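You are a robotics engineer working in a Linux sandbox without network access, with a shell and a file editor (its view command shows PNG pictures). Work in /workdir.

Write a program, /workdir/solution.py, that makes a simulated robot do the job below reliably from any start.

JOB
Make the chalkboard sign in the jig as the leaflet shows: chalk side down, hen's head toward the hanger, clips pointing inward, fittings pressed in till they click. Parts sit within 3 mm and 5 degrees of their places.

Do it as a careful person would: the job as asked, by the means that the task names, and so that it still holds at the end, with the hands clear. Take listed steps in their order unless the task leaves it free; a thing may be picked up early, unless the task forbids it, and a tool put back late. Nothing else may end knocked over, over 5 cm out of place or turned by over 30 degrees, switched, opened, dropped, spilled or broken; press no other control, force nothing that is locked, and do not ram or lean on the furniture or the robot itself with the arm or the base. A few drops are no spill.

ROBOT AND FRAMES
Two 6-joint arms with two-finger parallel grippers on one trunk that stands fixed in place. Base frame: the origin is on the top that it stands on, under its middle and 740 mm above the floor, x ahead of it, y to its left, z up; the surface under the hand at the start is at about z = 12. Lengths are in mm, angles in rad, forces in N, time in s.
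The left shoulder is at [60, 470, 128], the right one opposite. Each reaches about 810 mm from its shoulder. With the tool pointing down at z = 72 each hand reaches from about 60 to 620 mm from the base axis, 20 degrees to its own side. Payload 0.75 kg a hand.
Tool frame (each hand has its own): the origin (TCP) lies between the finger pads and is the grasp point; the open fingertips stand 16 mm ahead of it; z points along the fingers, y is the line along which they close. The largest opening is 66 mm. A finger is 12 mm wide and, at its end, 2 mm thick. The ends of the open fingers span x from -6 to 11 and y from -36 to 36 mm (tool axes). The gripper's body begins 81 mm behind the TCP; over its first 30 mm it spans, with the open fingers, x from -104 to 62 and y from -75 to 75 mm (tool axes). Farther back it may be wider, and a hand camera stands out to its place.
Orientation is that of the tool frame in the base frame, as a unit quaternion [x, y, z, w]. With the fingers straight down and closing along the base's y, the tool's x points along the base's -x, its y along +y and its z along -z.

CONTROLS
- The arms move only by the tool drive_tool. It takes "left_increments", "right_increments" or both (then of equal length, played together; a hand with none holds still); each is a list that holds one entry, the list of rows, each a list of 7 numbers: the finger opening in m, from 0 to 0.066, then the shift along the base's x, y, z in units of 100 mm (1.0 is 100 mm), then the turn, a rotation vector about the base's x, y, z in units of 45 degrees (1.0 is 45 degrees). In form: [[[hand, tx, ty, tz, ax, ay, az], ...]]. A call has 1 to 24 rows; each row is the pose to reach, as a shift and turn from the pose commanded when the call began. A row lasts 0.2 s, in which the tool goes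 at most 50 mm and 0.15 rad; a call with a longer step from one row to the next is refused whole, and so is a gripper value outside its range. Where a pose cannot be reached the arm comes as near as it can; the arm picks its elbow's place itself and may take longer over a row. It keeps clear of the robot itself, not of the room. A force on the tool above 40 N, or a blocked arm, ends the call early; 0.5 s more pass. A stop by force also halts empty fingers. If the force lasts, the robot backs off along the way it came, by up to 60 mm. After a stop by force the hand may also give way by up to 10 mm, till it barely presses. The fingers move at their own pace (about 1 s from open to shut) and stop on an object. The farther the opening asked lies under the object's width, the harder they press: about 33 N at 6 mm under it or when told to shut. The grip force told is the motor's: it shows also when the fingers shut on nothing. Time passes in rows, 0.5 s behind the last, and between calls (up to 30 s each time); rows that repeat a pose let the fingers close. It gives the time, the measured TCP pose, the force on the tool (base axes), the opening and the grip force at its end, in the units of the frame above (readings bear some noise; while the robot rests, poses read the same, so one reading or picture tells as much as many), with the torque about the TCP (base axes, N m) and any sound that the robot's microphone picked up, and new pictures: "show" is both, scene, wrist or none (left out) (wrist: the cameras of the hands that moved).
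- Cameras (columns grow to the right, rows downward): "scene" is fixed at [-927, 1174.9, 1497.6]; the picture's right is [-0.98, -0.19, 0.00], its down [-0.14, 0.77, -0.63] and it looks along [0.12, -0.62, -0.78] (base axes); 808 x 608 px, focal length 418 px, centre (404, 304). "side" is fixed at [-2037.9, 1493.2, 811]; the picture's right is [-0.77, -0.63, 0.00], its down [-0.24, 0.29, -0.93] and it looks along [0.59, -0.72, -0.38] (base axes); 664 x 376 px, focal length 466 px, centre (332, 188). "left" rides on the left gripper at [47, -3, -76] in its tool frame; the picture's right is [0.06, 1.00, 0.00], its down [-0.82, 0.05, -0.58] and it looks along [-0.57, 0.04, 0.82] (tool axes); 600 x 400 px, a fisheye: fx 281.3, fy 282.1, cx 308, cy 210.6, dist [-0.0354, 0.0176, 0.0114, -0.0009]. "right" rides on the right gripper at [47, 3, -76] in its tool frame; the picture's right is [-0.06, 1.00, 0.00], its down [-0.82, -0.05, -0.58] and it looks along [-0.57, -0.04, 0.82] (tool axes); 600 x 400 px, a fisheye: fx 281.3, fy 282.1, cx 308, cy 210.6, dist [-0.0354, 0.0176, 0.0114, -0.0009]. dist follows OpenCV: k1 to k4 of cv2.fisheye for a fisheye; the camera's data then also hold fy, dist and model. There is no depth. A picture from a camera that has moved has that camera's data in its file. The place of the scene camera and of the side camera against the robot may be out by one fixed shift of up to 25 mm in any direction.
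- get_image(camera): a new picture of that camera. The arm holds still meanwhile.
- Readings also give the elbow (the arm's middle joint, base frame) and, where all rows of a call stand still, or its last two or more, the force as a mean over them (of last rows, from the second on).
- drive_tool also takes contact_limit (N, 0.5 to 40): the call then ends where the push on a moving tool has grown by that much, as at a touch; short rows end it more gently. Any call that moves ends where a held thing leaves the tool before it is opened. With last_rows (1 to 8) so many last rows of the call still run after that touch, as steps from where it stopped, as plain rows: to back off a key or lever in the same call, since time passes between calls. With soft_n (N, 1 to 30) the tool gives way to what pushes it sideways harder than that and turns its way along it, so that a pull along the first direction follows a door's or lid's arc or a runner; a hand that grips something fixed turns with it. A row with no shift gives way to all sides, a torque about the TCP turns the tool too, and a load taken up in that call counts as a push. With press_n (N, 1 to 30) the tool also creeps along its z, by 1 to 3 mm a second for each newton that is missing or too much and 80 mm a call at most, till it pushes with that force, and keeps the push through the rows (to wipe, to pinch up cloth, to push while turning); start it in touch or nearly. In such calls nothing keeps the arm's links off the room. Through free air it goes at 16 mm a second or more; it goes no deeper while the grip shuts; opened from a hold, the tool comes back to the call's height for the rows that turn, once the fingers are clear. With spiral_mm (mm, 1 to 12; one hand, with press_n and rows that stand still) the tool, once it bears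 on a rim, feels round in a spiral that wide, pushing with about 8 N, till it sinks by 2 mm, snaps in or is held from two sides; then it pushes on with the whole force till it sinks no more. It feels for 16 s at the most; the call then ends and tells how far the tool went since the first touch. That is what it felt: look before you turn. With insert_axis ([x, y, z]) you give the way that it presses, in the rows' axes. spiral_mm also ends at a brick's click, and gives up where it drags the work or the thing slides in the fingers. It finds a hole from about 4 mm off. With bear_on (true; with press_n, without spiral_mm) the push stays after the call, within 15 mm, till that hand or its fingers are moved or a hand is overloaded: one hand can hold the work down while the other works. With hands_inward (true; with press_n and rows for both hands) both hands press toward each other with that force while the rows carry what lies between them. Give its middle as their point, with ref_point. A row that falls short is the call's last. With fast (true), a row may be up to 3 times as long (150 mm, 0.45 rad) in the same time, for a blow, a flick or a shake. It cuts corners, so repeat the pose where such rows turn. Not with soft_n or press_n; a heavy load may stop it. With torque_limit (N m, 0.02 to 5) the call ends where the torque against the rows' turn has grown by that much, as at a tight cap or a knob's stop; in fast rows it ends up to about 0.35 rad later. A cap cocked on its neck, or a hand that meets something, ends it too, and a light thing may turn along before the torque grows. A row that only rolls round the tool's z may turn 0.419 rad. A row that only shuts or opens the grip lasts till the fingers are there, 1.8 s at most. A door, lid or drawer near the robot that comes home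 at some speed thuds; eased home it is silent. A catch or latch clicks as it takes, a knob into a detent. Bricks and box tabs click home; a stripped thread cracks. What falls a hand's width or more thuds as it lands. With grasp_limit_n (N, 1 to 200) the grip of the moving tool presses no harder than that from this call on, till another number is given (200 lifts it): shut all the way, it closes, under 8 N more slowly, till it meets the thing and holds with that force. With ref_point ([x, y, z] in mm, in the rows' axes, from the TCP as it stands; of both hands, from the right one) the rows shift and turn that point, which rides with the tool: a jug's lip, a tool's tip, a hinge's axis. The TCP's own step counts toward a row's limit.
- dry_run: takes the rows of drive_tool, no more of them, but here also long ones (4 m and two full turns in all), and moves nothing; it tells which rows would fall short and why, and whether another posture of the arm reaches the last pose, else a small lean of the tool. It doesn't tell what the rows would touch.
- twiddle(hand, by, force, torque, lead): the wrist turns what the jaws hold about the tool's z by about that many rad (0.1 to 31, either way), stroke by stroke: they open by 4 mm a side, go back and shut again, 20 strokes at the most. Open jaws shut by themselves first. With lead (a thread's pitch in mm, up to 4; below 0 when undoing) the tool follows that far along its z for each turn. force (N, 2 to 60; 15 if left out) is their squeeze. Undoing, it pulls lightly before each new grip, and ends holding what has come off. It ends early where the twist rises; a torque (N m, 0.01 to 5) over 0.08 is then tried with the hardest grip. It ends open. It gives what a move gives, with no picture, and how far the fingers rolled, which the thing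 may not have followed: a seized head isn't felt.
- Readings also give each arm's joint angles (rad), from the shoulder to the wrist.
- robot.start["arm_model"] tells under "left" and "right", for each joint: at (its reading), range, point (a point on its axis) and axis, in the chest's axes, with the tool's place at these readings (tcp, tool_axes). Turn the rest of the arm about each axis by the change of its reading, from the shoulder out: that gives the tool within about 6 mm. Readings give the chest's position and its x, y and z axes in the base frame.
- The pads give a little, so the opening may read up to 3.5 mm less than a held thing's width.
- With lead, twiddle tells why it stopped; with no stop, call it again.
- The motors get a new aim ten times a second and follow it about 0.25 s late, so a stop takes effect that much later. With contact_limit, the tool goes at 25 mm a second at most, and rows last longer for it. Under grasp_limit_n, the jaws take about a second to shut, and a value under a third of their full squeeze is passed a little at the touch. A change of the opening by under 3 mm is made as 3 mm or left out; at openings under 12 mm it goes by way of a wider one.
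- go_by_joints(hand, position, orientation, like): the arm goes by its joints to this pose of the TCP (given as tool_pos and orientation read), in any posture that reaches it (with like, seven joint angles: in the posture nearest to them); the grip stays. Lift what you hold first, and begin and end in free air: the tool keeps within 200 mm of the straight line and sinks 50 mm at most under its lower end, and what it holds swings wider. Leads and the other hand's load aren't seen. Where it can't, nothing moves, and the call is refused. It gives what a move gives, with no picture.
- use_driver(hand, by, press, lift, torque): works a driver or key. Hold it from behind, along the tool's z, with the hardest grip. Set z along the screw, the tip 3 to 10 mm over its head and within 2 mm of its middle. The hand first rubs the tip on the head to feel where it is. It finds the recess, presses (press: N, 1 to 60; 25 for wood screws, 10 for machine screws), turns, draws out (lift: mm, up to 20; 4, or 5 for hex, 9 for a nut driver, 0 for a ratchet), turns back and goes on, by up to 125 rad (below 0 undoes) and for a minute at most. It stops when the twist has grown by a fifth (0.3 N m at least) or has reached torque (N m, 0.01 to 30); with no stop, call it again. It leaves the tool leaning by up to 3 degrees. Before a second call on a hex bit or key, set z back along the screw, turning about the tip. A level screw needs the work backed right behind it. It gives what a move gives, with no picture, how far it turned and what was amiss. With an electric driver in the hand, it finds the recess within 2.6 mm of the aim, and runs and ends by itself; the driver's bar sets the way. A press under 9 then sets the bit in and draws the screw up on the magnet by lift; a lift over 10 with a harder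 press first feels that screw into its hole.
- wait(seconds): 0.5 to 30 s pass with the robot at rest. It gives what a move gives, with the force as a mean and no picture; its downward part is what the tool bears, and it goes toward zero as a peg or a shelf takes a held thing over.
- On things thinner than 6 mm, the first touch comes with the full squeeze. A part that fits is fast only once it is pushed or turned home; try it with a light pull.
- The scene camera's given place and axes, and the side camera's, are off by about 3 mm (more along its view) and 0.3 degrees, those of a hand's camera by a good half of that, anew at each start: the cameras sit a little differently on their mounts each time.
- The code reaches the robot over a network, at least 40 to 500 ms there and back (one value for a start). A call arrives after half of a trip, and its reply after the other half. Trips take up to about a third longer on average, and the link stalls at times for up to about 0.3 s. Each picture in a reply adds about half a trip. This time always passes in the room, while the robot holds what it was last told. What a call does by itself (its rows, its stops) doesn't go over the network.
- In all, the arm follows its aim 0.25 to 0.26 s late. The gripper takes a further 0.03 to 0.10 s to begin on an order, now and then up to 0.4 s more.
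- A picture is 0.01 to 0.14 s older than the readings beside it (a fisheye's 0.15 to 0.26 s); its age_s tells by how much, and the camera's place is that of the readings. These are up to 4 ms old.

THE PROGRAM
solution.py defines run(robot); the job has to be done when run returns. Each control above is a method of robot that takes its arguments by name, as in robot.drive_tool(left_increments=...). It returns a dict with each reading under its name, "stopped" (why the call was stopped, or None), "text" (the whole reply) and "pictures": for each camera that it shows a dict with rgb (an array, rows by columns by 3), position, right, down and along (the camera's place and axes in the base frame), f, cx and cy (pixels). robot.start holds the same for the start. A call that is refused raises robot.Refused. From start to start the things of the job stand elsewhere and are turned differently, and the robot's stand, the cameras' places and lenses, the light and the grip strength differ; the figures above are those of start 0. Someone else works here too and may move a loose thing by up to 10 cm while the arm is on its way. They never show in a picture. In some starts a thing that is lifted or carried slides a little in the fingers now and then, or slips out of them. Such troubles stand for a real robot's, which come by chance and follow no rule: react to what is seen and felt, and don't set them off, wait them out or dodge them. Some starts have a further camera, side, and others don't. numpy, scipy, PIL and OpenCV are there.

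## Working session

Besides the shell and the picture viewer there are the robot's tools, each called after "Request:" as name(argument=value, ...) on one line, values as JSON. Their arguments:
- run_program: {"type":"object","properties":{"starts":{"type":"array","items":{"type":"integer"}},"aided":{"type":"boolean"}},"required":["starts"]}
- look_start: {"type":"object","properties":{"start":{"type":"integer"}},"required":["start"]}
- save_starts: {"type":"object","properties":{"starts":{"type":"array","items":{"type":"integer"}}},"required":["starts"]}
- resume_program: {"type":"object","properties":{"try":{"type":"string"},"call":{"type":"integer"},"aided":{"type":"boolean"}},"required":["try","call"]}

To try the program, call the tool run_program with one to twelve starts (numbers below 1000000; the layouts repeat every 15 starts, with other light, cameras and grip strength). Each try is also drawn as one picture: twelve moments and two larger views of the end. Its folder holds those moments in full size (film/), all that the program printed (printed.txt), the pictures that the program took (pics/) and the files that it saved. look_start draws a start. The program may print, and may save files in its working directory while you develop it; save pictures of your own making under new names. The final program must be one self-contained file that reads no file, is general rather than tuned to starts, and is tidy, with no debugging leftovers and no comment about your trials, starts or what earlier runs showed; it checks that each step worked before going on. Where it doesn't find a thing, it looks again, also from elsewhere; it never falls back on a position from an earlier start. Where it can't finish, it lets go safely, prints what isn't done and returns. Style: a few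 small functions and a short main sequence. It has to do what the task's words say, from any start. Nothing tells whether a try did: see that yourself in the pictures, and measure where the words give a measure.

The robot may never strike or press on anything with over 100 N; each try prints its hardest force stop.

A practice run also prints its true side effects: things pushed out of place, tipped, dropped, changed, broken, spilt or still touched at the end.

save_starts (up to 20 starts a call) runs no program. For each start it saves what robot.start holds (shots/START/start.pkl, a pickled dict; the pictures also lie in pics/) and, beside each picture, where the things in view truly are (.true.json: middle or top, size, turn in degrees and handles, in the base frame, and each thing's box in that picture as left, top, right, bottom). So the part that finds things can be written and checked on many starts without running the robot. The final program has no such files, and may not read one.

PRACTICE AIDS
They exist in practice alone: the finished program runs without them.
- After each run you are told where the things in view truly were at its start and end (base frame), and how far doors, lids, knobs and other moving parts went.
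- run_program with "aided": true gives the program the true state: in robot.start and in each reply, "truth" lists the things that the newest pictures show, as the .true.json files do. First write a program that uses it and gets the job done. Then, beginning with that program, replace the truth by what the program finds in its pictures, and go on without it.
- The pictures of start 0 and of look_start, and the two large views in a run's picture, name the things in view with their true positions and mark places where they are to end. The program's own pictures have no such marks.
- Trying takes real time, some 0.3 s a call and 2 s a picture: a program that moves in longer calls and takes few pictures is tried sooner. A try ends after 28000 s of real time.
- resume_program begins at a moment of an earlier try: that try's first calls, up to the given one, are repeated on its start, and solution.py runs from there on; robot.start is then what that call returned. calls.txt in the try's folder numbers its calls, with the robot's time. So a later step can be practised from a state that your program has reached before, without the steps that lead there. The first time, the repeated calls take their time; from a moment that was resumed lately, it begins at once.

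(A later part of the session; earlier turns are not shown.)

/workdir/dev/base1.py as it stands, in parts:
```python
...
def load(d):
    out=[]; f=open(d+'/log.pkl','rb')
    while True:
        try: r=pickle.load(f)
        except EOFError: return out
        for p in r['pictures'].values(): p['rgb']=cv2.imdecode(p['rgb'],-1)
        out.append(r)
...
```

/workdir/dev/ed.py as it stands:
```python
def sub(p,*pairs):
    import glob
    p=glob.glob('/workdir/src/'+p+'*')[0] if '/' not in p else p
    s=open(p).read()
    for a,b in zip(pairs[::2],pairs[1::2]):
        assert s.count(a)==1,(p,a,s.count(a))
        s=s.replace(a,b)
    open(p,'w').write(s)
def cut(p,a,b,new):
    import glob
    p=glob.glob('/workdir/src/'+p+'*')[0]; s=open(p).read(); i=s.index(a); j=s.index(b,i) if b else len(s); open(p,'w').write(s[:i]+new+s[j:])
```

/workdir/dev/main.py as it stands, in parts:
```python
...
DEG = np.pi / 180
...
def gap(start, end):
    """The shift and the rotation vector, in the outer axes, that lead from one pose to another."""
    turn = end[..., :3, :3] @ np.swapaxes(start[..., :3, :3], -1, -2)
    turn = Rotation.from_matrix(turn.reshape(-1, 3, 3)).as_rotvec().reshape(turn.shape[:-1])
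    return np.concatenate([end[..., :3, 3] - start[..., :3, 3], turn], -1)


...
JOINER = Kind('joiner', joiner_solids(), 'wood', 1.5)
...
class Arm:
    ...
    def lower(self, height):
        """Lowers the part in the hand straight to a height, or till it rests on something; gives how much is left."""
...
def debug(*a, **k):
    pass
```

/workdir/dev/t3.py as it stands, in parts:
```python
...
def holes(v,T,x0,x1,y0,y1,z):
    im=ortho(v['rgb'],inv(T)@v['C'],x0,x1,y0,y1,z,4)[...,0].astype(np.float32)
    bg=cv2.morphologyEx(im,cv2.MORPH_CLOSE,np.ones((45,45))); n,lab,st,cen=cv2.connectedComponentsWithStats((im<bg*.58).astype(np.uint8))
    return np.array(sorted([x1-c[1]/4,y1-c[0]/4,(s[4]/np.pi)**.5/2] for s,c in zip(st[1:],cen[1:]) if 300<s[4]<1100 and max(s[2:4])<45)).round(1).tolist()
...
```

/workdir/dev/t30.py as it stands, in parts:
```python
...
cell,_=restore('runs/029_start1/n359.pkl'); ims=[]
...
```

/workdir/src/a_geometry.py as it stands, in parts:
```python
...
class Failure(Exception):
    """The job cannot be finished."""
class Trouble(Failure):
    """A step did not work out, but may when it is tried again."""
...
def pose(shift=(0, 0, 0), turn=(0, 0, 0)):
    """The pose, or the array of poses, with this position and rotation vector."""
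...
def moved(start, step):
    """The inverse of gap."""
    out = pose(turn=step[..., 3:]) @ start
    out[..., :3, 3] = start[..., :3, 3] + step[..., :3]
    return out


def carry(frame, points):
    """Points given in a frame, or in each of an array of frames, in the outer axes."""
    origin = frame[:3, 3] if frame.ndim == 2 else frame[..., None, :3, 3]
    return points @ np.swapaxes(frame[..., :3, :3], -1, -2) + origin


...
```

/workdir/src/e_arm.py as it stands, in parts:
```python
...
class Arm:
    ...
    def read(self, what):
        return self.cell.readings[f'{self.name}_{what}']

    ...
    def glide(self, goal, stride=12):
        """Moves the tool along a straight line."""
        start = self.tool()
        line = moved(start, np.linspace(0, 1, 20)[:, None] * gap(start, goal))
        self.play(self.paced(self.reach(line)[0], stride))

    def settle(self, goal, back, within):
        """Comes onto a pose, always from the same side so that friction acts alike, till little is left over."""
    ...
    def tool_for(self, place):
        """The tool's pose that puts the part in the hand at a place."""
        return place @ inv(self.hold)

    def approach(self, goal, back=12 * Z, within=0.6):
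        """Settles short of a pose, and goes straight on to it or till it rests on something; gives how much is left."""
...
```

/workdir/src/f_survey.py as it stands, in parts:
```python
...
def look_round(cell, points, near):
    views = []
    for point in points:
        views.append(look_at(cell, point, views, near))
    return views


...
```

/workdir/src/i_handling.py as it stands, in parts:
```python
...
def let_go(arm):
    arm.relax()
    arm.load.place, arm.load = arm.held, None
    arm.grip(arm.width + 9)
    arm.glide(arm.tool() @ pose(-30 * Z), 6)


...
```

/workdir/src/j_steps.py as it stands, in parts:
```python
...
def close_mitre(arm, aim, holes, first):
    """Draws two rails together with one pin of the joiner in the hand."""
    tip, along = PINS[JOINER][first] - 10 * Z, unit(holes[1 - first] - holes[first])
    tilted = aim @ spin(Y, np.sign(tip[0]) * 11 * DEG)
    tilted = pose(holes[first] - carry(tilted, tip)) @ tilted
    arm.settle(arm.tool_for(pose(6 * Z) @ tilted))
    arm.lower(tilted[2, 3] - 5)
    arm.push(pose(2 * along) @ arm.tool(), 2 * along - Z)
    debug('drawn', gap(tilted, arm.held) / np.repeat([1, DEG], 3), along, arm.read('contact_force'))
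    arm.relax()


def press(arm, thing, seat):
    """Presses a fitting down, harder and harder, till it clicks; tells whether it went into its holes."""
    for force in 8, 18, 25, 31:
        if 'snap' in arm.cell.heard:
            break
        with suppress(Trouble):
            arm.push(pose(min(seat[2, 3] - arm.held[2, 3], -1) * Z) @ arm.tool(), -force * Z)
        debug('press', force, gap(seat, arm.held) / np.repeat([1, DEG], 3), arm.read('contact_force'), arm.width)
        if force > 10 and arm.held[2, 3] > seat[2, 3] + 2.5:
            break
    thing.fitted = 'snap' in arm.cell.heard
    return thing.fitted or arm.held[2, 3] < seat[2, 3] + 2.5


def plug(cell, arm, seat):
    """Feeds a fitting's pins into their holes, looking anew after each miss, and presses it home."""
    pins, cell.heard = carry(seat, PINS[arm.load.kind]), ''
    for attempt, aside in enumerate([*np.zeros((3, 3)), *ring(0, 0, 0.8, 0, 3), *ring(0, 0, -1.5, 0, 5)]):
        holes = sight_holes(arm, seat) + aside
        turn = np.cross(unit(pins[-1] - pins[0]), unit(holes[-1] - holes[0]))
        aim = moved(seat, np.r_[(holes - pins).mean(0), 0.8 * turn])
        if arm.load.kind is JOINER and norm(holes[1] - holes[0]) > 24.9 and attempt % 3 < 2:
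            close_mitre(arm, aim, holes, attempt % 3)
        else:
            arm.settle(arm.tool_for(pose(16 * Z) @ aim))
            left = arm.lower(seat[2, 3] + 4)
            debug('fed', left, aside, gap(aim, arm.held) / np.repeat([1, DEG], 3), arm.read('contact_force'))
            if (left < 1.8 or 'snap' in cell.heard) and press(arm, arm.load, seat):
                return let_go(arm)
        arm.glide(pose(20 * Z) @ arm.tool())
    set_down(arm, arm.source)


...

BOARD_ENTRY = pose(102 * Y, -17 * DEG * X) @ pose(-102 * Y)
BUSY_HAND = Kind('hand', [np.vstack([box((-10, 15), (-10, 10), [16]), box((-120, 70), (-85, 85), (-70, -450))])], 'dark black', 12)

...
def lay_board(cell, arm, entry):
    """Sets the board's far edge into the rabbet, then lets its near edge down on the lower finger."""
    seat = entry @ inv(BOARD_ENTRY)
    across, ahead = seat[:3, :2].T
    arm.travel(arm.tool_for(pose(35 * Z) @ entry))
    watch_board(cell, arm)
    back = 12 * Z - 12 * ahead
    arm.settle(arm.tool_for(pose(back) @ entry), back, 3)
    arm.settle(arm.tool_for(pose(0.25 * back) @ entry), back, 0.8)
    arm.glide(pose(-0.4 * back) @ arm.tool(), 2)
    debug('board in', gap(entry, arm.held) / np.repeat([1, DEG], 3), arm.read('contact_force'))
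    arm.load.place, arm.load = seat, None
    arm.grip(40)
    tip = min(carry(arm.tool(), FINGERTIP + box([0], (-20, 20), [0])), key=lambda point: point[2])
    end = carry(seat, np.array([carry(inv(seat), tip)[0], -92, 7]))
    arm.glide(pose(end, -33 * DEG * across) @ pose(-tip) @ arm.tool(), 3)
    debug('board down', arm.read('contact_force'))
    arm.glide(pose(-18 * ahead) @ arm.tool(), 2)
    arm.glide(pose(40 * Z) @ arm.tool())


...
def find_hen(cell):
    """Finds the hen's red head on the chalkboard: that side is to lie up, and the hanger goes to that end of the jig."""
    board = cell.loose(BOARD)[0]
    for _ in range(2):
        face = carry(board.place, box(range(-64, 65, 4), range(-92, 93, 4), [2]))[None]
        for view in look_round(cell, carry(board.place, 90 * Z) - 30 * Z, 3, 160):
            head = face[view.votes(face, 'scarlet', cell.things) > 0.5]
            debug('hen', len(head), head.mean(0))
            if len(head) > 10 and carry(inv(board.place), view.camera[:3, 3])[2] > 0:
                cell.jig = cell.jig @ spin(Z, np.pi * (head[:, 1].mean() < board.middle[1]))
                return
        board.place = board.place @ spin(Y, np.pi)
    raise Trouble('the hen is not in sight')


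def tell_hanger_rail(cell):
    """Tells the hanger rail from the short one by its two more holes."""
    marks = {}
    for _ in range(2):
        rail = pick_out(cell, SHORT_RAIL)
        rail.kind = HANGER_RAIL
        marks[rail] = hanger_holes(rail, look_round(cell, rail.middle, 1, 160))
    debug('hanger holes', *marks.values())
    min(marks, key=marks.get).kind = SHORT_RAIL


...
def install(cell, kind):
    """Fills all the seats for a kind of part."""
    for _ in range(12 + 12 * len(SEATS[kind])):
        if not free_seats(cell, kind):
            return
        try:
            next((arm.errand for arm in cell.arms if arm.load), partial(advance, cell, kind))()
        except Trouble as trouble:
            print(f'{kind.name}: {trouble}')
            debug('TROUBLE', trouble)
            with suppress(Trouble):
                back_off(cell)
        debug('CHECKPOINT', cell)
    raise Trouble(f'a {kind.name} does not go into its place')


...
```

```bash
cd /workdir && cat src/f_*.py src/g_*.py
```

```text
# ---------------------------------------------------------------- looking round

LEANS = np.array([(0, 0, 0)] + [(lean * np.cos(a), lean * np.sin(a), 0)
                                for lean in (0.3, 0.6) for a in np.arange(8) * 45 * DEG])
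ATTITUDES = (pose(turn=LEANS)[:, None] @ spin(Z, np.arange(12) * 30 * DEG) @ DOWN).reshape(-1, 4, 4)
CELL = 4
TABLE = np.dstack(np.meshgrid(np.arange(-100, 780, CELL), np.arange(-900, 940, CELL), 0.0, indexing='ij'))
ON_TABLE = (abs(TABLE[..., 0] - 350) < 390) & (np.hypot(TABLE[..., 0] - 60, abs(TABLE[..., 1]) - 470) > 125)
UNSEEN = Kind('unseen things', [box((120, 480), (-900, 900), (0, 150)), box((520, 800), (-900, 900), (0, 270))], 'none', 40)


def viewpoints(arm, point, distance, relief):
    """Tool poses from which the hand's camera sees a point past the fingers, and the joint angles there."""
    tools = ATTITUDES.copy()
    tools[:, :3, 3] = point - tools[:, :3, :3] @ (arm.camera[:3, 3] + distance * unit(np.array([-0.25, 0, 1])))
    joints, good = arm.reach(tools)
    good[good] = arm.room(joints[good], relief, 66) == 3
    return tools[good], joints[good]


def look_from(cell, arm, tool):
    cell.use(arm).travel(tool)
    if arm.width < 64:
        arm.grip(66)
    return arm.look()


def look_at(cell, point, earlier, near):
    """A picture of a point from close by, and from another side than the earlier pictures."""
    relief, options = cell.relief(), []
    for arm, distance in product([arm for arm in cell.arms if not arm.load], near + np.array([0, 50, 120, 200])):
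        for tool, joints in zip(*viewpoints(arm, point, distance, relief)):
            sight = (tool @ arm.camera)[:3, 3] - point
            hidden = relief.over(point + 14 * Z + np.linspace(0.1, 1, 60)[:, None] * sight, 2) < 0
            apart = min([norm(unit(sight) - unit(view.camera[:3, 3] - point)) for view in earlier] + [0.75])
            effort = 0.08 * norm(joints - arm.joints) + 0.3 * any(view.arm is not arm for view in earlier)
            options.append((apart + 0.5 * unit(sight)[2] - distance / 250 - effort - hidden, arm, tool))
    if not options:
        raise Trouble('no camera gets near enough')
    _, arm, tool = max(options, key=lambda option: option[0])
    return look_from(cell, arm, tool)


def look_round(cell, points, near):
    views = []
    for point in points:
        views.append(look_at(cell, point, views, near))
    return views


def sweep(cell, arm, height):
    """Pictures of the arm's side of the table from high up."""
    views = []
    for radius, roll, bearings in ((260, 0, (-20, 15, 50, 80)), (400, 0, (60, 35, 10, -15)), (340, 150, (0, 35, 70))):
        for bearing in bearings:
            ahead = pose((60, 470 * arm.side, height)) @ spin(Z, -arm.side * bearing * DEG) @ pose(radius * X)
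            views.append(look_from(cell, arm, ahead @ spin(Z, arm.side * roll * DEG) @ DOWN))
    return views


def table_grey(views):
    colours = []
    for view in views:
        pixels = view.project(TABLE[::4, ::4])
        colours.append(sample(view.rgb, pixels)[sample(view.free.view(np.uint8), pixels) > 0])
    logs = np.log(np.vstack(colours) + 5)
    for tolerance in 0.2, 0.1, 0.05:
        tint = logs[:, 0] - logs[:, 2]
        logs = logs[abs(tint - np.median(tint)) < tolerance]
    return np.exp(logs.mean(0)) - 5


def sight_jig(view):
    """The jig's pose as one picture has it, and the information on that pose; None if too little of it shows."""
    blocks = np.array([solid.mean(0) for solid in BLOCKS.shape.solids])
    pixels = view.blobs('green', 25)
    if len(pixels) < 5:
        return None
    seen = view.onto(pixels, blocks[0, 2])
    turns = spin(Z, np.arange(-40, 41, 4) * DEG)
    places = np.repeat(turns, len(seen) * len(blocks), 0)
    places[:, :3, 3] = (seen[:, None] - carry(turns, blocks)[:, None]).reshape(-1, 3)
    distances = norm(seen[:, None] - carry(places, blocks)[:, None], axis=-1)
    best = np.exp(-distances.min(2) ** 2 / 200).sum(1).argmax()
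    met = distances[best].min(1) < 18
    if met.sum() < 5:
        return None
    pairs, spread = blocks[distances[best].argmin(1)[met]], np.repeat([30, 0.1], 3)
    step = least_squares(lambda x: np.r_[(view.project(carry(moved(places[best], x), pairs)) - pixels[met]).ravel(),
                                         x / spread], np.zeros(6), loss='soft_l1').x
    place, share, information = fit(BLOCKS, moved(places[best], step), [view], spread)
    return (view, inv(view.camera) @ place, information) if share > 0.4 else None


def sight_fingers(arm, views):
    """Where the camera sits on the hand, from the fingertips in its pictures."""
    tips = Kind('fingertips', list(finger_points(views[0].opening, (-12, 16))), 'finger', 1.5)
    found = []
    for view in views:
        tool = arm.tool(view.joints)
        near_tips = grown(view.cover(finger_points(view.opening, (0, 16)), tool), 14)
        place, share, _ = fit(tips, tool, [view], np.repeat([5, 1e-4], 3), (12, 8, 5, 3, 2), lambda _: near_tips)
        found.append((inv(place) @ view.camera)[:3, 3])
    return np.median(found, 0)


def calibrate(cell):
    """Fits the jig's pose and both arms' errors to the sightings of the jig."""
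    sightings = list(filter(None, map(sight_jig, cell.views)))
    if {view.arm for view, _, _ in sightings} != set(cell.arms):
        raise Trouble('the jig is not in sight')
    cameras = [sight_fingers(arm, [view for view in cell.views if view.arm is arm][-7:]) for arm in cell.arms]
    floor = np.diag(np.repeat([0.5, 0.002], 3) ** 2)
    groups = []
    for arm in cell.arms:
        own = [(view.joints, local, np.linalg.cholesky(inv(inv(information) + floor)).T)
               for view, local, information in sightings if view.arm is arm]
        groups.append([np.array(column) for column in zip(*own)])

    def misfit(x):
        cell.jig, out = pose((*x[36:38], 0), x[38] * Z), [x[:36]]
        for arm, errors, camera, (joints, local, weights) in zip(cell.arms, x[:36].reshape(2, 18), cameras, groups):
            arm.set_errors(errors)
            out += [np.einsum('nij,nj->ni', weights, gap(cell.jig, arm.tool(joints) @ arm.camera @ local)).ravel(),
                    (arm.camera[:3, 3] - camera) / 0.2]
        return np.concatenate(out)

    middle = np.median([(view.camera @ local)[:2, 3] for view, local, _ in sightings], 0)
    sol = least_squares(misfit, np.r_[cell.arms[0].errors, cell.arms[1].errors, middle, 0], loss='soft_l1', f_scale=2)
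    misfit(sol.x)
    debug('calibrate', len(sightings), np.sqrt(np.mean(sol.fun[36:] ** 2)), sol.x[36:], cameras, sol.x[:36])
    for view in cell.views:
        view.camera = view.arm.tool(view.joints) @ view.arm.camera


def circle_jig(cell, arm, count, distances):
    """Looks at the jig from postures that differ as much as they can from those used so far."""
    relief = cell.relief()
    aims = carry(cell.jig, box((-40, 40), (-50, 50), [20]))
    tools, joints = (np.concatenate(column) for column in zip(*(
        viewpoints(arm, aim, distance, relief) for aim, distance in product(aims, distances))))
    used, chosen = [view.joints for view in cell.views if view.arm is arm], []
    for _ in range(count):
        chosen.append(norm((joints[:, None] - used) * (2, 2, 2, 2, 2, 0.7), axis=2).min(1).argmax())
        used.append(joints[chosen[-1]])
    return [look_from(cell, arm, tools[index]) for index in sorted(chosen, key=lambda index: joints[index, 5])]


def colour_map(views, things, colour, heights):
    """Over the table, at each of some heights: how far the views agree on a colour, and how many saw the spot."""
    points = np.vstack([TABLE + np.multiply.outer(height, Z) for height in heights])
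    total = count = 0
    for view in views:
        votes = view.votes(points, colour, things)
        total, count = total + votes, count + abs(votes)
    return np.split(total / (count + 0.3), len(heights)), np.split(count, len(heights))


def match_plan(kind, maps, heights, turns, zone):
    """How well, and at which pose within a zone, a large thing's sections best match the colour maps."""
    half = int(norm(kind.shape.points, axis=1).max() / CELL) + 5
    around = CELL * np.dstack(np.mgrid[-half:half + 1, -half:half + 1, :1])
    best = -np.inf, None
    for turn in turns:
        score = np.where(zone, 0.0, -9.0)
        for colours, height in zip(maps, heights):
            section = carry(inv(turn), around.reshape(-1, 3) + (0.1, 0.1, height))
            inside = kind.shape.holds(section).reshape(around.shape[:2])
            border = grown(inside, 4) & ~grown(inside, 1)
            kernel = inside / inside.sum() - 0.5 * border / border.sum()
            score += cv2.filter2D(colours, -1, kernel, borderType=cv2.BORDER_CONSTANT) / len(heights)
        if score.max() > best[0]:
            best = score.max(), pose(TABLE.reshape(-1, 3)[score.argmax()]) @ turn
    return best


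def within(point, radius):
    return norm(TABLE[..., :2] - point[:2], axis=2) < radius


def best_views(views, kind, place, count=8):
    """The pictures that show most of a thing."""
    points = carry(place, kind.shape.points)[None]

    def worth(view):
        pixels = view.project(points)
        shown = sample(view.free.view(np.uint8), pixels) * view.unhidden(points, pixels, 5)
        return shown.mean() / norm(points.mean(1) - view.camera[:3, 3]) ** 0.5
    return sorted(views, key=worth)[-count:]


LEVEL = 10, 10, 1e-3, 1e-5, 1e-5, 0.1


def find_large(cell, kind, views, zone, heights, swing=12, doubt=(0, 0, 0)):
    """Finds a large thing that stands level in a zone; its edges are tried along the way in which it is in doubt."""
    turns = pose(-cell.jig[:3, 3]) @ cell.jig @ spin(Z, np.arange(-swing, swing + 1, 4) * DEG)
    score, guess = match_plan(kind, colour_map(views, cell.things, kind.colour, heights)[0], heights, turns, zone)
    if score < 0.2:
        debug('none', kind.name, score)
        return None
    views, count = best_views(views, kind, guess), int(norm(doubt) / 10)
    place, share, _ = max((fit(kind, guess @ pose(np.multiply(doubt, step / max(count, 1))), views, LEVEL, (8, 5, 3))
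                           for step in range(-count, count + 1)), key=lambda result: result[1])
    debug('large', kind.name, score, share, gap(guess, place)[[0, 1, 5]], inv(cell.jig) @ place)
    cell.things.append(Thing(kind, place))
    return cell.things[-1]


def find_bench(cell):
    """Finds what stands round the jig."""
    cell.things += [Thing(kind, cell.jig) for kind in (PLATE, BLOCKS, NEIGHBOURS)]
    jig, views = cell.jig[:3, 3], cell.views
    tray = find_large(cell, TRAY, views, within(jig, 600), [15])
    stand = tray and find_large(cell, STAND, views, within(tray.middle, 300), [24], doubt=30 * X)
    if not stand:
        raise Trouble('the stand with the chalkboard is not in sight')
    cell.things.append(Thing(BOARD, stand.place @ pose(78 * Z, 90 * DEG * Y)))
    rack = find_large(cell, RACK, views, within(tray.middle, 450), [15, 70], doubt=20 * Y)
    if rack:
        find_large(cell, POST, views, within(rack.middle, 250), [15, 70], swing=0)
    find_large(cell, LEAFLET, views, within(jig, 400) & (TABLE[..., 0] > jig[0]), [3], doubt=100 * Y)


# ---------------------------------------------------------------- finding the small parts

UPS = spin(Y, np.arccos(np.linspace(1, -1, 130))) @ spin(Z, 2.4 * np.arange(130))
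ALL_TURNS = (spin(Z, np.arange(20) * 18 * DEG)[:, None] @ UPS).reshape(-1, 4, 4)
SIGHTS = (spin(Y, np.arccos(np.linspace(1, -1, 400))) @ spin(Z, 2.4 * np.arange(400)))[:, 2, :3]
SLOPES = 12


def spots(cell, kind, views, zone):
    """Where in a zone the views show something of a fitting's colour that isn't known yet, likeliest first."""
    heights = np.array([7, 15, 23, 31, 41, 49])
    points = TABLE + heights[:, None, None, None] * Z
    clear = cell.relief().over(points[..., None, :], 0)
    maps = np.array([cv2.blur(level, (3, 3)) for level in colour_map(views, cell.things, kind.colour, heights)[0]])
    maps *= zone & (clear > 0) & (clear < 22)
    while maps.max() > 0.15:
        spot = points.reshape(-1, 3)[maps.argmax()]
        for _ in range(4):
            blob = np.maximum(maps - maps.max() / 2, 0) * within(spot, kind.shape.radius + 6)
            spot = np.tensordot(blob, points, 3) / blob.sum()
        maps *= ~within(spot, kind.shape.radius + 4) & (maps < maps.max())
        yield spot


@cache
def aspects(kind):
    """For each direction of sight: points on the edges that show, the way across each, and its weight."""
    out = []
    for sight in SIGHTS:
        points, across, outline = kind.shape.edges(kind.shape.middle + 140 * sight)
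        along = kind.shape.tangents[norm(kind.shape.points - points[:, None], axis=2).argmin(1)]
        lengths = (norm(np.cross(along, sight), axis=1) * np.where(outline, 1, 0.5)).cumsum()
        chosen = np.searchsorted(lengths, (np.arange(64) + 0.5) / 64 * lengths[-1])
        out.append((points[chosen], across[chosen], lengths[-1]))
    return [np.array(column) for column in zip(*out)]


def sharp_edges(view, colour):
    """For each slope, a picture of where sharp edges with that slope border on a colour. Soft shadows drop out."""
    rgb = np.sqrt(view.rgb + np.float32(5))
    fine, coarse = ([cv2.Sobel(cv2.GaussianBlur(rgb, (0, 0), blur), -1, *order) for order in ((1, 0), (0, 1))]
                    for blur in (0.8, 3))
    grain = np.median(norm(fine[0], axis=2)[view.free]) + 0.3
    weight = view.free * (0.5 + cv2.dilate(view.colour(colour), np.ones((5, 5))) / 510)
    out = []
    for c, s in ring(0, 0, 1, 0, 2 * SLOPES)[:SLOPES, :2]:
        across, along, soft = (norm(a * x + b * y, axis=2) for (x, y), a, b in ((fine, c, s), (fine, -s, c), (coarse, c, s)))
        out.append(ramp(across - along - soft, 0.5 * grain, 3 * grain) * weight)
    return np.float32(out)


def spread(edges, pixels):
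    """Lets each edge count, less and less, up to some pixels away."""
    return np.array([cv2.GaussianBlur(cv2.dilate(layer, np.ones((2 * pixels + 1,) * 2)), (0, 0), 0.5 + pixels / 2)
                     for layer in edges])


def best_shifts(kind, places, shifts, views, edges):
    """Each pose moved by that shift which lays its edges best on those in the views; best poses first."""
    points, across, lengths = aspects(kind)
    scores, middle = np.zeros((len(places), len(shifts))), places[:, :3, 3].mean(0)
    for view, layers in zip(views, edges):
        aspect = (((inv(places) @ view.camera)[:, :3, 3] - kind.shape.middle) @ SIGHTS.T).argmax(1)
        pixels = view.project(carry(places, points[aspect]))
        normals = view.project(carry(places, points[aspect] + across[aspect])) - pixels
        slopes = np.rint(np.arctan2(normals[..., 1], normals[..., 0]) * SLOPES / np.pi) % SLOPES
        strides = np.array([1, layers.shape[2]])
        cells = np.int32(slopes * layers[0].size + np.rint(pixels) @ strides)
        for number, offset in enumerate(np.int32(np.rint(view.project(middle + shifts) - view.project(middle)) @ strides)):
            scores[:, number] += (layers.take(cells + offset, mode='clip').mean(1) - 0.3) * lengths[aspect]
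    order = np.argsort(-scores.max(1))
    return (pose(shifts[scores.argmax(1)]) @ places)[order], scores.max(1)[order]


def recognise(kind, point, views, reach=7.5):
    """The pose of a fitting near a point, in whatever way it lies, and the share of its edges that the views bear out."""
    random, centring = np.random.default_rng(0), pose(-np.median(kind.shape.points, 0))
    edges = [sharp_edges(view, kind.colour) for view in views]
    steps = np.arange(-reach, reach + 1, 3)
    places, scores = best_shifts(kind, pose(point) @ ALL_TURNS @ centring, box(steps, steps, steps[abs(steps) < 0.7 * reach]),
                                 views, [spread(layers, 2) for layers in edges])
    for keep, turn, pixels in (200, 0.12, 2), (120, 0.1, 1), (60, 0.06, 1), (30, 0.04, 0):
        tries = places[:keep, None] @ inv(centring) @ pose(turn=turn * random.normal(size=(keep, 24, 3))) @ centring
        steps = np.array([-1, 0, 1]) * (0.5 + 0.4 * pixels)
        places, scores = best_shifts(kind, np.vstack([places[:keep], *tries]), box(steps, steps, steps),
                                     views, [spread(layers, pixels) for layers in edges])
        distinct = np.sort(np.unique(np.rint(places[:, :2, :3] / (3 * turn)), axis=0, return_index=True)[1])
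        places = places[distinct][carry(places[distinct], kind.shape.points[::9])[..., 2].min(1) > -5]
    fits = [fit(kind, place, views, np.repeat([3, 0.2], 3), (3, 2, 2)) for place in places[:8]]
    return max(fits, key=lambda result: result[1])[:2]


def find_fittings(cell, kind, count, views, zone):
    """Finds up to so many fittings of a kind that aren't known yet."""
    found = []
    for spot in islice(spots(cell, kind, views, zone), count + 6):
        nearest = best_views(views, kind, pose(spot), 3)
        place, share = recognise(kind, spot, nearest)
        if share < 0.5:
            place, share = recognise(kind, spot, nearest, 15)
        debug('spot', kind.name, spot, place, share)
        if share > 0.25 and all(norm(gap(place, other)[:3]) > 10 for _, other in found):
            found.append((share, place))
        if sum(share > 0.5 for share, _ in found) == count:
            break
    return [Thing(kind, place) for _, place in sorted(found, key=lambda item: -item[0])[:count]]


def find_hole(view, point, reach=4):
    """The place of a hole in a rail's top near a point, and how clearly it shows."""
    steps = np.arange(-reach - 6, reach + 6.1, 0.25)
    points = point + np.dstack(np.meshgrid(steps, steps, 0))
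    pixels = view.project(points)
    shown = sample(view.free.view(np.uint8), pixels) * view.unhidden(points, pixels, 5)
    light = np.log(sample(view.rgb, pixels)[..., 0] + 10)
    radii = np.hypot(*np.mgrid[-6:6.1:0.25, -6:6.1:0.25])
    means, shares = [], []
    for part in radii < 3.2, (radii > 3.6) & (radii < 5.5):
        kernel = np.float32(part / part.sum())
        shares.append(cv2.matchTemplate(shown, kernel, cv2.TM_CCORR))
        means.append(cv2.matchTemplate(light * shown, kernel, cv2.TM_CCORR) / np.maximum(shares[-1], 0.01))
    contrast = (means[1] - means[0]) * (np.min(shares, 0) > 0.6)
    return points[24:-24, 24:-24].reshape(-1, 3)[contrast.argmax()], contrast.max()


def read_rail(place, views):
    """The kind and the pose of a rail that lies about at a place, by the pattern of its holes."""
    def support(option):
        contrasts = np.array([[find_hole(view, hole, 3)[1] for view in views] for hole in carry(option[1], option[0].shape.holes)])
        seen = contrasts != 0
        return np.sum((np.tanh(contrasts) - 0.35) * seen / (seen.sum(1, keepdims=True) + 0.3))
    return max(product(RAILS, [place @ pose(x * X, turn * Z) for x in range(-48, 49, 4) for turn in (0, np.pi)]), key=support)
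```

```bash
cd /workdir && cat src/h_*.py; cat dev/build.py dev/ed.py dev/full.py dev/stub.sh; cat dev/harness.py 2>/dev/null || ls dev
```

```text
# ---------------------------------------------------------------- ways to hold a part

def rail_pinches():
    for along, tilt, side in product(range(-50, 51, 25), range(-40, 41, 5), (1, -1)):
        yield (along, 0, 13), side * Y, -Z, tilt, (0, 7), 37.8, abs(along) / 150


def fitting_pinches(middle, axis, width, cost):
    for tilt, side, aside, depth in product(range(0, 360, 5), (1, -1), (-2, 0, 2), (0.5, 2, 3.5, 5)):
        yield middle, side * axis, np.roll(axis, 1), tilt, (aside, depth), width, cost + abs(aside) / 10 + (5 - depth) ** 2 / 12


def board_pinches():
    for along, tilt, end, side in product(range(-40, 41, 20), range(-50, 51, 10), (1, -1), (1, -1)):
        yield (along, -102 * end, 0), side * Z, end * Y, tilt, (0, 20), 4, abs(along) / 150 + abs(tilt) / 100


PINCHES = {LONG_RAIL: [rail_pinches()], SHORT_RAIL: [rail_pinches()], HANGER_RAIL: [rail_pinches()], BOARD: [board_pinches()],
           JOINER: [fitting_pinches(5.5 * Z, X, 38, 0), fitting_pinches(5.5 * Z, Y, 13, 0.3), fitting_pinches(5.5 * Z, Z, 11, 1)],
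           CLIP: [fitting_pinches(6.5 * Z, X, 14, 0), fitting_pinches(8.5 * Z, Y, 16, 0), fitting_pinches(1.5 * Z, Z, 23, 1),
                  fitting_pinches((0, 18, 1.5), Z, 3, 1)],
           HANGER: [fitting_pinches(5.5 * Z, X, 54, 0), fitting_pinches(9.7 * Z, Z, 3, 1),
                    *(fitting_pinches((x, 0, 5.5), Y, 12, 1) for x in (21, -21))]}


@cache
def grips(kind):
    """The tool's poses on a part, the part's width at each, and what speaks against each."""
    out = []
    for middle, axis, ahead, tilt, (aside, depth), width, cost in chain(*PINCHES[kind]):
        tool = pose(middle)
        tool[:3, :3] = np.c_[np.cross(axis, ahead), axis, ahead]
        tool = tool @ spin(Y, tilt * DEG) @ pose((aside, 0, depth) - FINGERTIP)
        fingers = finger_points(width + 5, np.arange(17, -8, -3)).reshape(-1, 3)
        if not kind.shape.holds(carry(tool, np.vstack([fingers + X, fingers - X]))).any():
            out.append((tool, width, cost))
    return [np.array(column) for column in zip(*out)]


def askew(tools, skew):
    return tools @ pose(FINGERTIP - 4 * norm(skew) * Z, skew) @ pose(-FINGERTIP)


def slack(skew):
    """By how much the fingers stand wider than a part before they shut on it."""
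    return 9 + 16 * norm(skew)


def awkwardness(arm, kind, place, skew, relief):
    """For each grip, how hard it is to take or to leave a part at a place; infinite where it can't be done."""
    tools, widths, _ = grips(kind)
    tools = askew(place @ tools, skew)
    lean = np.arccos(np.clip(-tools[:, 2, 2], -1, 1)) * (kind is not BOARD)
    cost = np.where(lean < 1.1, 0.5 * lean ** 2 + 1.5 * ramp(lean, 0.8, 1.1), np.inf)
    for width, poses in product(np.unique(widths), (tools, tools @ pose(-30 * Z), pose(25 * Z) @ tools)):
        chosen = np.flatnonzero(np.isfinite(cost) & (widths == width))
        joints, good = arm.reach(poses[chosen])
        cost[chosen[~good]] = np.inf
        room = arm.room(joints[good], relief, min(66, width + slack(skew)))
        cost[chosen[good]] += np.array([np.inf, 0.5, 0.1, 0])[room] + 0.25 * ramp(joints[good, 2], 1, 0.66)
    return cost


RESTS = dict.fromkeys((JOINER, HANGER), [(0 * X, 0.2), (90 * X, 0), (-90 * X, 0), (180 * X, 0)])
RESTS[CLIP] = [(90 * Y, 0), (-90 * Y, 0), (90 * X, 0.2), (180 * X, 0.2)]
BOARD_ENTRY, BOARD_SWING = pose(102 * Y, -17 * DEG * X) @ pose(-102 * Y), 33 * DEG
SKEWS = box((0, 0.25, -0.25, 0.45, -0.45), [0], (0, 0.25, -0.25, 0.5, -0.5))


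def resting_places(cell, thing, relief):
    """Poses on the bare table in which a part can be left to be gripped anew, and what speaks against each."""
    free = cv2.distanceTransform(np.uint8((relief.over(TABLE[:, :, None], 0) == 0) & ON_TABLE), cv2.DIST_L2, 5) * CELL
    radii = np.array([norm(TABLE - arm.shoulder[:3, 3] * (1, 1, 0), axis=2) for arm in cell.arms])
    roomy = np.minimum(free, 75) - 0.5 * np.maximum(0, 150 - norm(TABLE, axis=2))
    out = []
    for merit in roomy - 0.5 * radii.max(0), *(roomy - 0.2 * abs(radii - 330) - 0.05 * abs(TABLE[..., 1])):
        spot = TABLE.reshape(-1, 3)[np.where((free > 40) & (TABLE[..., 0] < cell.jig[0, 3]), merit, -np.inf).argmax()]
        for (tilt, cost), turn in product(RESTS.get(thing.kind, [(0 * X, 0)]), range(0, 360, 30)):
            place = pose(spot, turn * DEG * Z) @ pose(turn=tilt * DEG)
            points = carry(place, thing.kind.shape.points)
            lift = -points[:, 2].min() * Z
            if relief.over(points + lift + 8 * Z, 2) > 0:
                out.append((pose(lift) @ place, cost))
    return out


def plan(cell, thing, goals):
    """The first move on the easiest way that brings a part to one of its goals.

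    Gives the arm, the grip, how the hand is turned askew of that grip in a tight spot, and the target."""
    tools, _, grip_costs = grips(thing.kind)
    relief, grip_costs = cell.relief(thing), np.tile(grip_costs, 2) + 1.5
    stale = sum(np.tile(np.exp(-norm(gap(thing.place @ tools, tool) / np.repeat([10, 0.3], 3), axis=1) ** 2), 2) for tool in thing.tried)

    def costs(place, skew=SKEWS[0]):
        return np.concatenate([awkwardness(arm, thing.kind, place, skew, relief) for arm in cell.arms])

    starts, onward, targets = costs(thing.place)[None] + grip_costs + stale, np.array([costs(goal) for goal in goals]), list(goals)
    if thing.kind in PINS:
        onward += np.tile(6 * ramp(tools[:, 2, :3] @ unit(cell.arms[0].camera[:3, 3] - FINGERTIP), 0.75, 0.3), 2)
    if thing.kind is BOARD:
        onward += costs(goals[0] @ pose(-82 * Y, -BOARD_SWING * X) @ pose(82 * Y))
    totals = starts[:, None] + onward
    if totals.min() > 4.5 and thing.kind is not BOARD:
        places, risks = zip(*resting_places(cell, thing, relief))
        there, last = np.array([costs(place) for place in places]), onward
        for _ in range(3):
            onward = np.vstack([last, there + (risks + (there + grip_costs + onward.min(0)).min(1))[:, None]])
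        if thing.kind in PINS:
            starts = np.array([costs(thing.place, skew) + grip_costs + stale + 5 * norm(skew) for skew in SKEWS])
        targets, totals = targets + list(places), np.float32(starts)[:, None] + np.float32(onward)
        totals[1:, :len(goals)] = np.inf
    if np.isinf(totals.min()):
        raise Trouble(f'there is no way to grip the {thing.kind.name}')
    skew, target, side, grip = np.unravel_index(totals.argmin(), totals.shape[:2] + (2, len(tools)))
    debug('plan', thing.kind.name, totals.min(), starts.min(), target, len(goals), side, grips(thing.kind)[1][grip], grips(thing.kind)[2][grip], 'lean', [np.degrees(np.arccos(-(p @ tools[grip])[2, 2])) for p in (thing.place, targets[target])], SKEWS[skew], targets[target])
    return cell.arms[side], grip, SKEWS[skew], targets[target]


import glob,re,sys
src=''.join(open(f).read() for f in sorted(glob.glob('/workdir/src/*.py'))).rstrip()+'\n'
open('/workdir/dev/main.py','w').write(src+"\n\ndef debug(*a, **k):\n    pass\n")
import dis,builtins,types
sys.path.insert(0,'/workdir/dev')
import main
def walk(c):
    for i in dis.get_instructions(c):
        if i.opname=='LOAD_GLOBAL' and not hasattr(main,i.argval) and not hasattr(builtins,i.argval): sys.exit('UNDEFINED %s in %s'%(i.argval,c.co_name))
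    for k in c.co_consts:
        if isinstance(k,types.CodeType): walk(k)
walk(compile(src,'main','exec'))
open('/workdir/dev/final.py','w').write(''.join(l for l in src.splitlines(True) if not l.lstrip().startswith('debug(')))
def sub(p,*pairs):
    import glob
    p=glob.glob('/workdir/src/'+p+'*')[0] if '/' not in p else p
    s=open(p).read()
    for a,b in zip(pairs[::2],pairs[1::2]):
        assert s.count(a)==1,(p,a,s.count(a))
        s=s.replace(a,b)
    open(p,'w').write(s)
def cut(p,a,b,new):
    import glob
    p=glob.glob('/workdir/src/'+p+'*')[0]; s=open(p).read(); i=s.index(a); j=s.index(b,i) if b else len(s); open(p,'w').write(s[:i]+new+s[j:])
import sys; sys.path.insert(0,'/workdir/dev')
import harness
def run(robot):
    harness.M.run(harness.Rec(robot))
#!/bin/bash
# usage: stub.sh rundir call 'body'
cat > /workdir/solution.py <<EOT
import sys; sys.path.insert(0,'/workdir/dev')
from harness import *
def run(robot):
    r=Rec(robot,$2); cell,_=restore('/workdir/runs/$1/n$2.pkl',r,views=False)
    $3
EOT
import sys, pickle, time, json, glob, os, copy
sys.path.insert(0,'/workdir/dev')
import numpy as np, cv2
cv2.setNumThreads(1)
import main as M
from main import *
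np.set_printoptions(linewidth=220,suppress=True,precision=2)
PLAIN=('stops so far','left_','right_','chest','time','left joints','right joints')
def fmt(a):
    if isinstance(a,np.ndarray) and a.shape==(4,4): return '<%s %s>'%(a[:3,3].round(1),np.degrees(Rotation.from_matrix(a[:3,:3]).as_euler('ZYX')).round(1))
    if isinstance(a,(float,np.floating)): return '%.2f'%a
    if isinstance(a,(list,tuple)): return '('+' '.join(map(fmt,a))+')'
    return str(a)
class Rec:
    def __init__(s,robot,n=0):
        import warnings; warnings.simplefilter('ignore')
        s.r=robot; s.start=robot.start; s.Refused=robot.Refused; s.n=n; s.f=open('log.pkl','wb'); s.t=open('dbg.txt','w'); s.t0=time.time(); s.last=robot.start
        M.debug=s.debug
    def debug(s,*a,view=None,things=()):
        if isinstance(a[0],str) and a[0]=='CHECKPOINT': dump('n%d'%s.n,a[1]); a=a[:1]
        for v in ([] if view is None else view if isinstance(view,list) else [view]):
            os.makedirs('dbg',exist_ok=True); save('dbg/%04d_%s.png'%(v.n,a[0]),draw(v,things,z=1.5))
            pickle.dump((v.arm.name,v.arm.errors,v.arm.grey,{k:x for k,x in v.__getstate__().items() if k!='arm'},list(things)),open('dbg/%04d_%s.pkl'%(v.n,a[0]),'wb'))
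        s.t.write('[%d %.0fs/%.0f] '%(s.n,time.time()-s.t0,time.process_time())+' '.join(map(fmt,a))+'\n'); s.t.flush()
    def __getattr__(s,name):
        def call(**kw):
            s.n+=1
            r=getattr(s.r,name)(**kw)
            if 'time' in r: s.last=r
            rec={k:v for k,v in r.items() if k!='pictures'}; rec['call']=(name,kw); rec['n']=s.n
            pickle.dump(rec,s.f); s.f.flush()
            odd=[l for l in r['text'].split('\n') if not l.startswith(PLAIN)]
            if odd and name!='get_image': s.debug('NOTE',' | '.join(odd))
            if name=='get_image':
                for p in r['pictures'].values(): p['n']=s.n
            return r
        return call
_vi=M.View.__init__
def _init(self,arm,picture): _vi(self,arm,picture); self.raw=cv2.imencode('.png',picture['rgb'])[1]; self.n=picture.get('n')
M.View.__init__=_init
M.View.__getstate__=lambda v:{k:getattr(v,k) for k in('arm','opening','joints','camera','raw','n')}
M.Lens.__getstate__=lambda v:{}
M.Cell.__getstate__=lambda c:{**c.__dict__,'robot':None,'views':c.views if getattr(c,'keep',0) else [],'readings':{k:v for k,v in c.readings.items() if k!='pictures'}}
def _kind(name): return next(v for v in vars(M).values() if isinstance(v,M.Kind) and v.name==name)
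M.Kind.__reduce__=lambda k:(_kind,(k.name,))
PIC=dict(f=281.3,fy=282.1,cx=308.0,cy=210.6,dist=np.array([-0.0354,0.0176,0.0114,-0.0009]),rgb=np.zeros((400,600,3),np.uint8))
LENS=None
def revive(v):
    a=v.arm; keep=a.cell.readings; cam,q=v.camera,v.joints; T=a.shoulder@frames(q)[-1]; a.cell.readings={a.name+"_gripper_width":v.opening,a.name+"_tool_pos":T[:3,3],a.name+"_orientation":Rotation.from_matrix(T[:3,:3]).as_quat()}
    _vi(v,a,dict(rgb=cv2.imdecode(v.raw,-1))); a.cell.readings=keep; v.camera=cam; return v
def dump(name,cell,**extra): pickle.dump((cell,extra),open(name+'.pkl','wb'))
def restore(path,robot=None,views=True):
    global LENS
    cell,extra=pickle.load(open(path,'rb')); LENS=LENS or M.Lens(PIC)
    for a in cell.arms: a.lens=LENS; [a.__dict__.setdefault(k,0) for k in ('strain','errand')]
    if views:
        for v in cell.views: revive(v)
        for a in cell.arms:
            if not hasattr(a,'grey'): a.grey=table_grey([v for v in cell.views if v.arm is a])
    if robot: cell.robot=robot; cell.readings=robot.start
    return cell,extra
def startno(): return int(os.getcwd().split('start')[-1].split('_')[0])
def truth(s):
    th={}
    for f in glob.glob(f'/workdir/shots/{s%15}/pics/*.true.json'):
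        for t in json.load(open(f))['things']: th[(t['name'],tuple(t['centre']))]=t
    return list(th.values())
def trueJ(s): return np.array({0:(350,130,0),6:(350,130,0),3:(300,30,0),14:(300,30,0),8:(300,180,0)}.get(s%15,(350,30,0)),float)
def save(f,im): cv2.imwrite(f,np.ascontiguousarray(im[...,::-1]) if im.ndim==3 else im)
def grid(ims,c):
    ims=list(ims)+[np.zeros_like(ims[0])]*(-len(ims)%c); return np.vstack([np.hstack(ims[i:i+c]) for i in range(0,len(ims),c)])
def draw(v,things=(),z=1,at=None,half=50,gamma=.8,outline=False):
    A=np.array([[z,0,z/2-.5],[0,z,z/2-.5]],float); size=(int(600*z),int(400*z))
    if at is not None: c=v.project(at); A[:,2]=z*(half-c); size=(int(2*half*z),)*2
    im=cv2.warpAffine(cv2.imdecode(v.raw,-1),A,size,flags=cv2.INTER_CUBIC); im=(255*(im/255)**gamma).astype(np.uint8)
    for t in things:
        P,_,o=t.kind.shape.edges((inv(t.place)@v.camera)[:3,3])
        for u,oo in zip(v.project(carry(t.place,P))*z+A[:,2],o):
            if oo or not outline: cv2.circle(im,(int(round(u[0])),int(round(u[1]))),0 if z<3 else 1,(0,255,255) if oo else (255,0,255),-1)
    return im
def furnish(cell,s):
    J=cell.jig; W=J@inv(pose(trueJ(s))); L=[t for t in truth(s) if t['name']=='leaflet' and abs(t['centre'][1])<400]
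    cell.things=cell.things[:3]+[Thing(PLATE,J),Thing(BLOCKS,J),Thing(TRAY,J@pose((-40,-315,0))),Thing(STAND,J@pose((125,-315,0))),Thing(BOARD,J@pose((125,-315,78),Y*np.pi/2)),Thing(RACK,J@pose((-45,-625,0))),Thing(POST,J@pose((75,-680,0)))]
    if L: cell.things.append(Thing(LEAFLET,W@pose((*L[0]['centre'][:2],0),Z*(L[0]['yaw']+90)*DEG)@pose(-96.5*X)))
    else: cell.things+=[Thing(LEAFLET,J@pose((150,y,0))) for y in(-100,55)]
    cell.things+=[Thing(LEAFLET,J@pose((120,y,0))) for y in(-800,785)]
    return W
def loud(): M.debug=lambda *a:print('  ',*map(fmt,a))

def now(r,name=''):
    return [(t['name'],t['centre'],t['yaw'],t.get('tilt',0)) for t in r.get('truth',[]) if name in t['name']]
def logs(*spec):
    out=[]
    for f,n in spec:
        h=open(f'/workdir/runs/{f}/log.pkl','rb')
        while 1:
            try: r=pickle.load(h)
            except Exception: break
            if r['n']<=n: out.append(r)
    return out
def told(r,h): return pose(r[h+'_tool_pos'],Rotation.from_quat(r[h+'_orientation']).as_rotvec())
def dbgview(cell,f):
    name,errors,grey,state,things=pickle.load(open(f,'rb')); v=M.View.__new__(M.View); v.__dict__.update(state)
    v.arm=cell.arms[name=='right']; v.arm.set_errors(errors); v.arm.grey=grey; return revive(v),things
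```

```bash
cd /workdir && cat > /tmp/e1.py <<'EOF'
import sys; sys.path.insert(0,'/workdir/dev')
from ed import *
sub('j_',"""    arm.settle(arm.tool_for(pose(6 * Z) @ tilted))
    arm.lower(tilted[2, 3] - 5)
""","""    arm.approach(arm.tool_for(pose(-5 * Z) @ tilted), 11 * Z)
""",
"""            arm.settle(arm.tool_for(pose(16 * Z) @ aim))
            left = arm.lower(seat[2, 3] + 4)
            debug('fed', left, aside, gap(aim, arm.held) / np.repeat([1, DEG], 3), arm.read('contact_force'))
            if (left < 1.8 or 'snap' in cell.heard) and press(arm, arm.load, seat):
                return let_go(arm)
""","""            sunk = arm.approach(arm.tool_for(pose(4 * Z) @ aim)) < 3 or 'snap' in cell.heard
            debug('fed', sunk, aside, turn / DEG, gap(aim, arm.held) / np.repeat([1, DEG], 3), arm.read('contact_force'))
            if sunk and arm.load.kind is JOINER and norm(turn) > (2.5 + 0.5 * attempt) * DEG and 'snap' not in cell.heard:
                square_mitre(arm, turn)
            elif sunk and press(arm, arm.load, seat):
                return let_go(arm)
""",
"""def press(arm, thing, seat):""",'''def square_mitre(arm, turn):
    """Slides two rails along their mitre by turning the joiner that stands in their holes."""
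    arm.glide(arm.tool_for(moved(arm.held, np.r_[0, 0, 0, -1.5 * turn])), 1)
    debug('squared', arm.read('contact_force'))


def press(arm, thing, seat):''',
"""BOARD_ENTRY = pose(102 * Y, -17 * DEG * X) @ pose(-102 * Y)
""","",
"pose(end, -33 * DEG * across)","pose(end, -BOARD_SWING * across)",
"look_round(cell, carry(board.place, 90 * Z) - 30 * Z, 3, 160)","look_round(cell, [carry(board.place, 90 * Z) - 30 * Z] * 3, 160)",
"        tell_hanger_rail(cell)\n","",
"""    except Trouble as trouble:
        print(f"Not finished, as {trouble}.""","""    except Failure as failure:
        print(f"Not finished, as {failure}.""",
"raise Trouble(f'a {kind.name} does not go into its place')","raise Failure(f'a {kind.name} does not go into its place')")
cut('j_','def tell_hanger_rail','def misfit','')
EOF
python3 /tmp/e1.py && python3 dev/build.py && ls runs | tail -8 && ls runs/031_start23* runs/031_start23*/dbg | head -80; cat dev/t30.py; cat dev/sum.py
```

```text
027_start1
028_start1
029_start1
030_start1
031_start17
031_start18
031_start19
031_start23
runs/031_start23:
calls.txt
dbg
dbg.txt
film
film.png
log.pkl
n104.pkl
n1050.pkl
n1113.pkl
n1176.pkl
n1237.pkl
n129.pkl
n1300.pkl
n1363.pkl
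n138.pkl
n1426.pkl
n143.pkl
n1488.pkl
n153.pkl
n1550.pkl
n1612.pkl
n164.pkl
n169.pkl
n179.pkl
n190.pkl
n195.pkl
n205.pkl
n217.pkl
n298.pkl
n361.pkl
n424.pkl
n487.pkl
n550.pkl
n613.pkl
n676.pkl
n739.pkl
n74.pkl
n802.pkl
n864.pkl
n925.pkl
n988.pkl
pics
printed.txt
solution.py

runs/031_start23/dbg:
0086_examine.pkl
0086_examine.png
0088_examine.pkl
0088_examine.png
0093_examine.pkl
0093_examine.png
0095_examine.pkl
0095_examine.png
0099_examine.pkl
0099_examine.png
0101_examine.pkl
0101_examine.png
0103_take.pkl
0103_take.png
0107_examine.pkl
0107_examine.png
0109_examine.pkl
0109_examine.png
0121_examine.pkl
0121_examine.png
0123_examine.pkl
0123_examine.png
0125_take.pkl
0125_take.png
0131_hold.pkl
0131_hold.png
0141_examine.pkl
0141_examine.png
0143_examine.pkl
0143_examine.png
0145_examine.pkl
0145_examine.png
0147_examine.pkl
from harness import *
cell,_=restore('runs/029_start1/n359.pkl'); ims=[]
for f in sorted(glob.glob(sys.argv[1])):
    v,(t,)=dbgview(cell,f); T=v.camera@inv(v.arm.camera); h=inv(T)@t.place; v.camera=v.arm.camera
    if t.kind is not CLIP or v.opening<10 or v.opening>18: continue
    v.colours['dark']=v.colour('black')
    p,s,_=fit(t.kind,h,[v],np.array([1,.5,1,.01,.03,.02]))
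    p2,s2,_=max((fit(t.kind,sl@h,[v],np.array([4,.5,4,.02,.2,.02])) for sl in SLIDES),key=lambda r:r[1])
    u=np.repeat([1,DEG],3); print(f[-13:],gap(h,p)/u,round(s,2),gap(h,p2)/u,round(s2,2))
    ims.append(draw(v,[Thing(t.kind,p)],z=3,at=carry(p,6*Z),half=40))
save('v/a.png',grid(ims,5))
import sys,re,glob
for d in sorted(glob.glob('/workdir/runs/'+sys.argv[1])):
    out=''; kind=None
    for l in open(d+'/dbg.txt'):
        m=re.match(r'\[(\d+) [^\]]*\] (.*)',l)
        if not m: continue
        n,t=m.groups(); w=t.split()
        if w[0]=='examine':
            k=t[8:t.index(' <')]; sh=t[t.index('>')+1:].split()[0]
            if k!=kind: out+='\n %s@%s:'%(k,n); kind=k
            out+=' e'+sh[2:]
        elif w[0]=='misfit' and float(w[1])<15: out+='(%.1f,%.1f)'%(float(w[1]),float(w[2]))
        elif w[0]=='plan':
            v=t[5:t.index(' lean')].split()[-7:]; le=re.search(r'lean \((\S+) (\S+)\) \[([^\]]*)\]',t).groups()
            out+=' %s%.0f[%.0f>%.0f]%s%s'%('LR'[int(v[4])],float(v[5]),float(le[0]),float(le[1]),'k' if any(float(x) for x in le[2].split()) else '','' if int(v[2])<int(v[3]) else 'S')
        elif w[0]=='take': out+=' t'+w[-1][2:]
        elif w[0]=='hold':
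            g=[float(x) for x in t[t.index('[')+1:t.index(']')].split()]
            if max(map(abs,g[:3]))>1.5 or float(w[-2])<.3: out+=' h%s{%.1f,%.1f,%.0f}'%(w[-2][2:],g[0],g[2],g[4])
        elif w[0]=='fed': out+=' +' if float(w[1])<1.8 else ' miss'
        elif w[0]=='drawn': out+=' draw'
        elif w[0]=='press': out+=' p'+w[1] if int(w[1])>18 else ''
        elif w[0]=='NOTE': out+=' SNAP@%s;'%n if t.endswith('heard: snap') else ' <%s:%s>'%(n,t[5:60])
        elif w[0]=='TROUBLE': out+=' !!%s:%s;'%(n,t[8:50])
    print(d.split('/')[-1],out)
```

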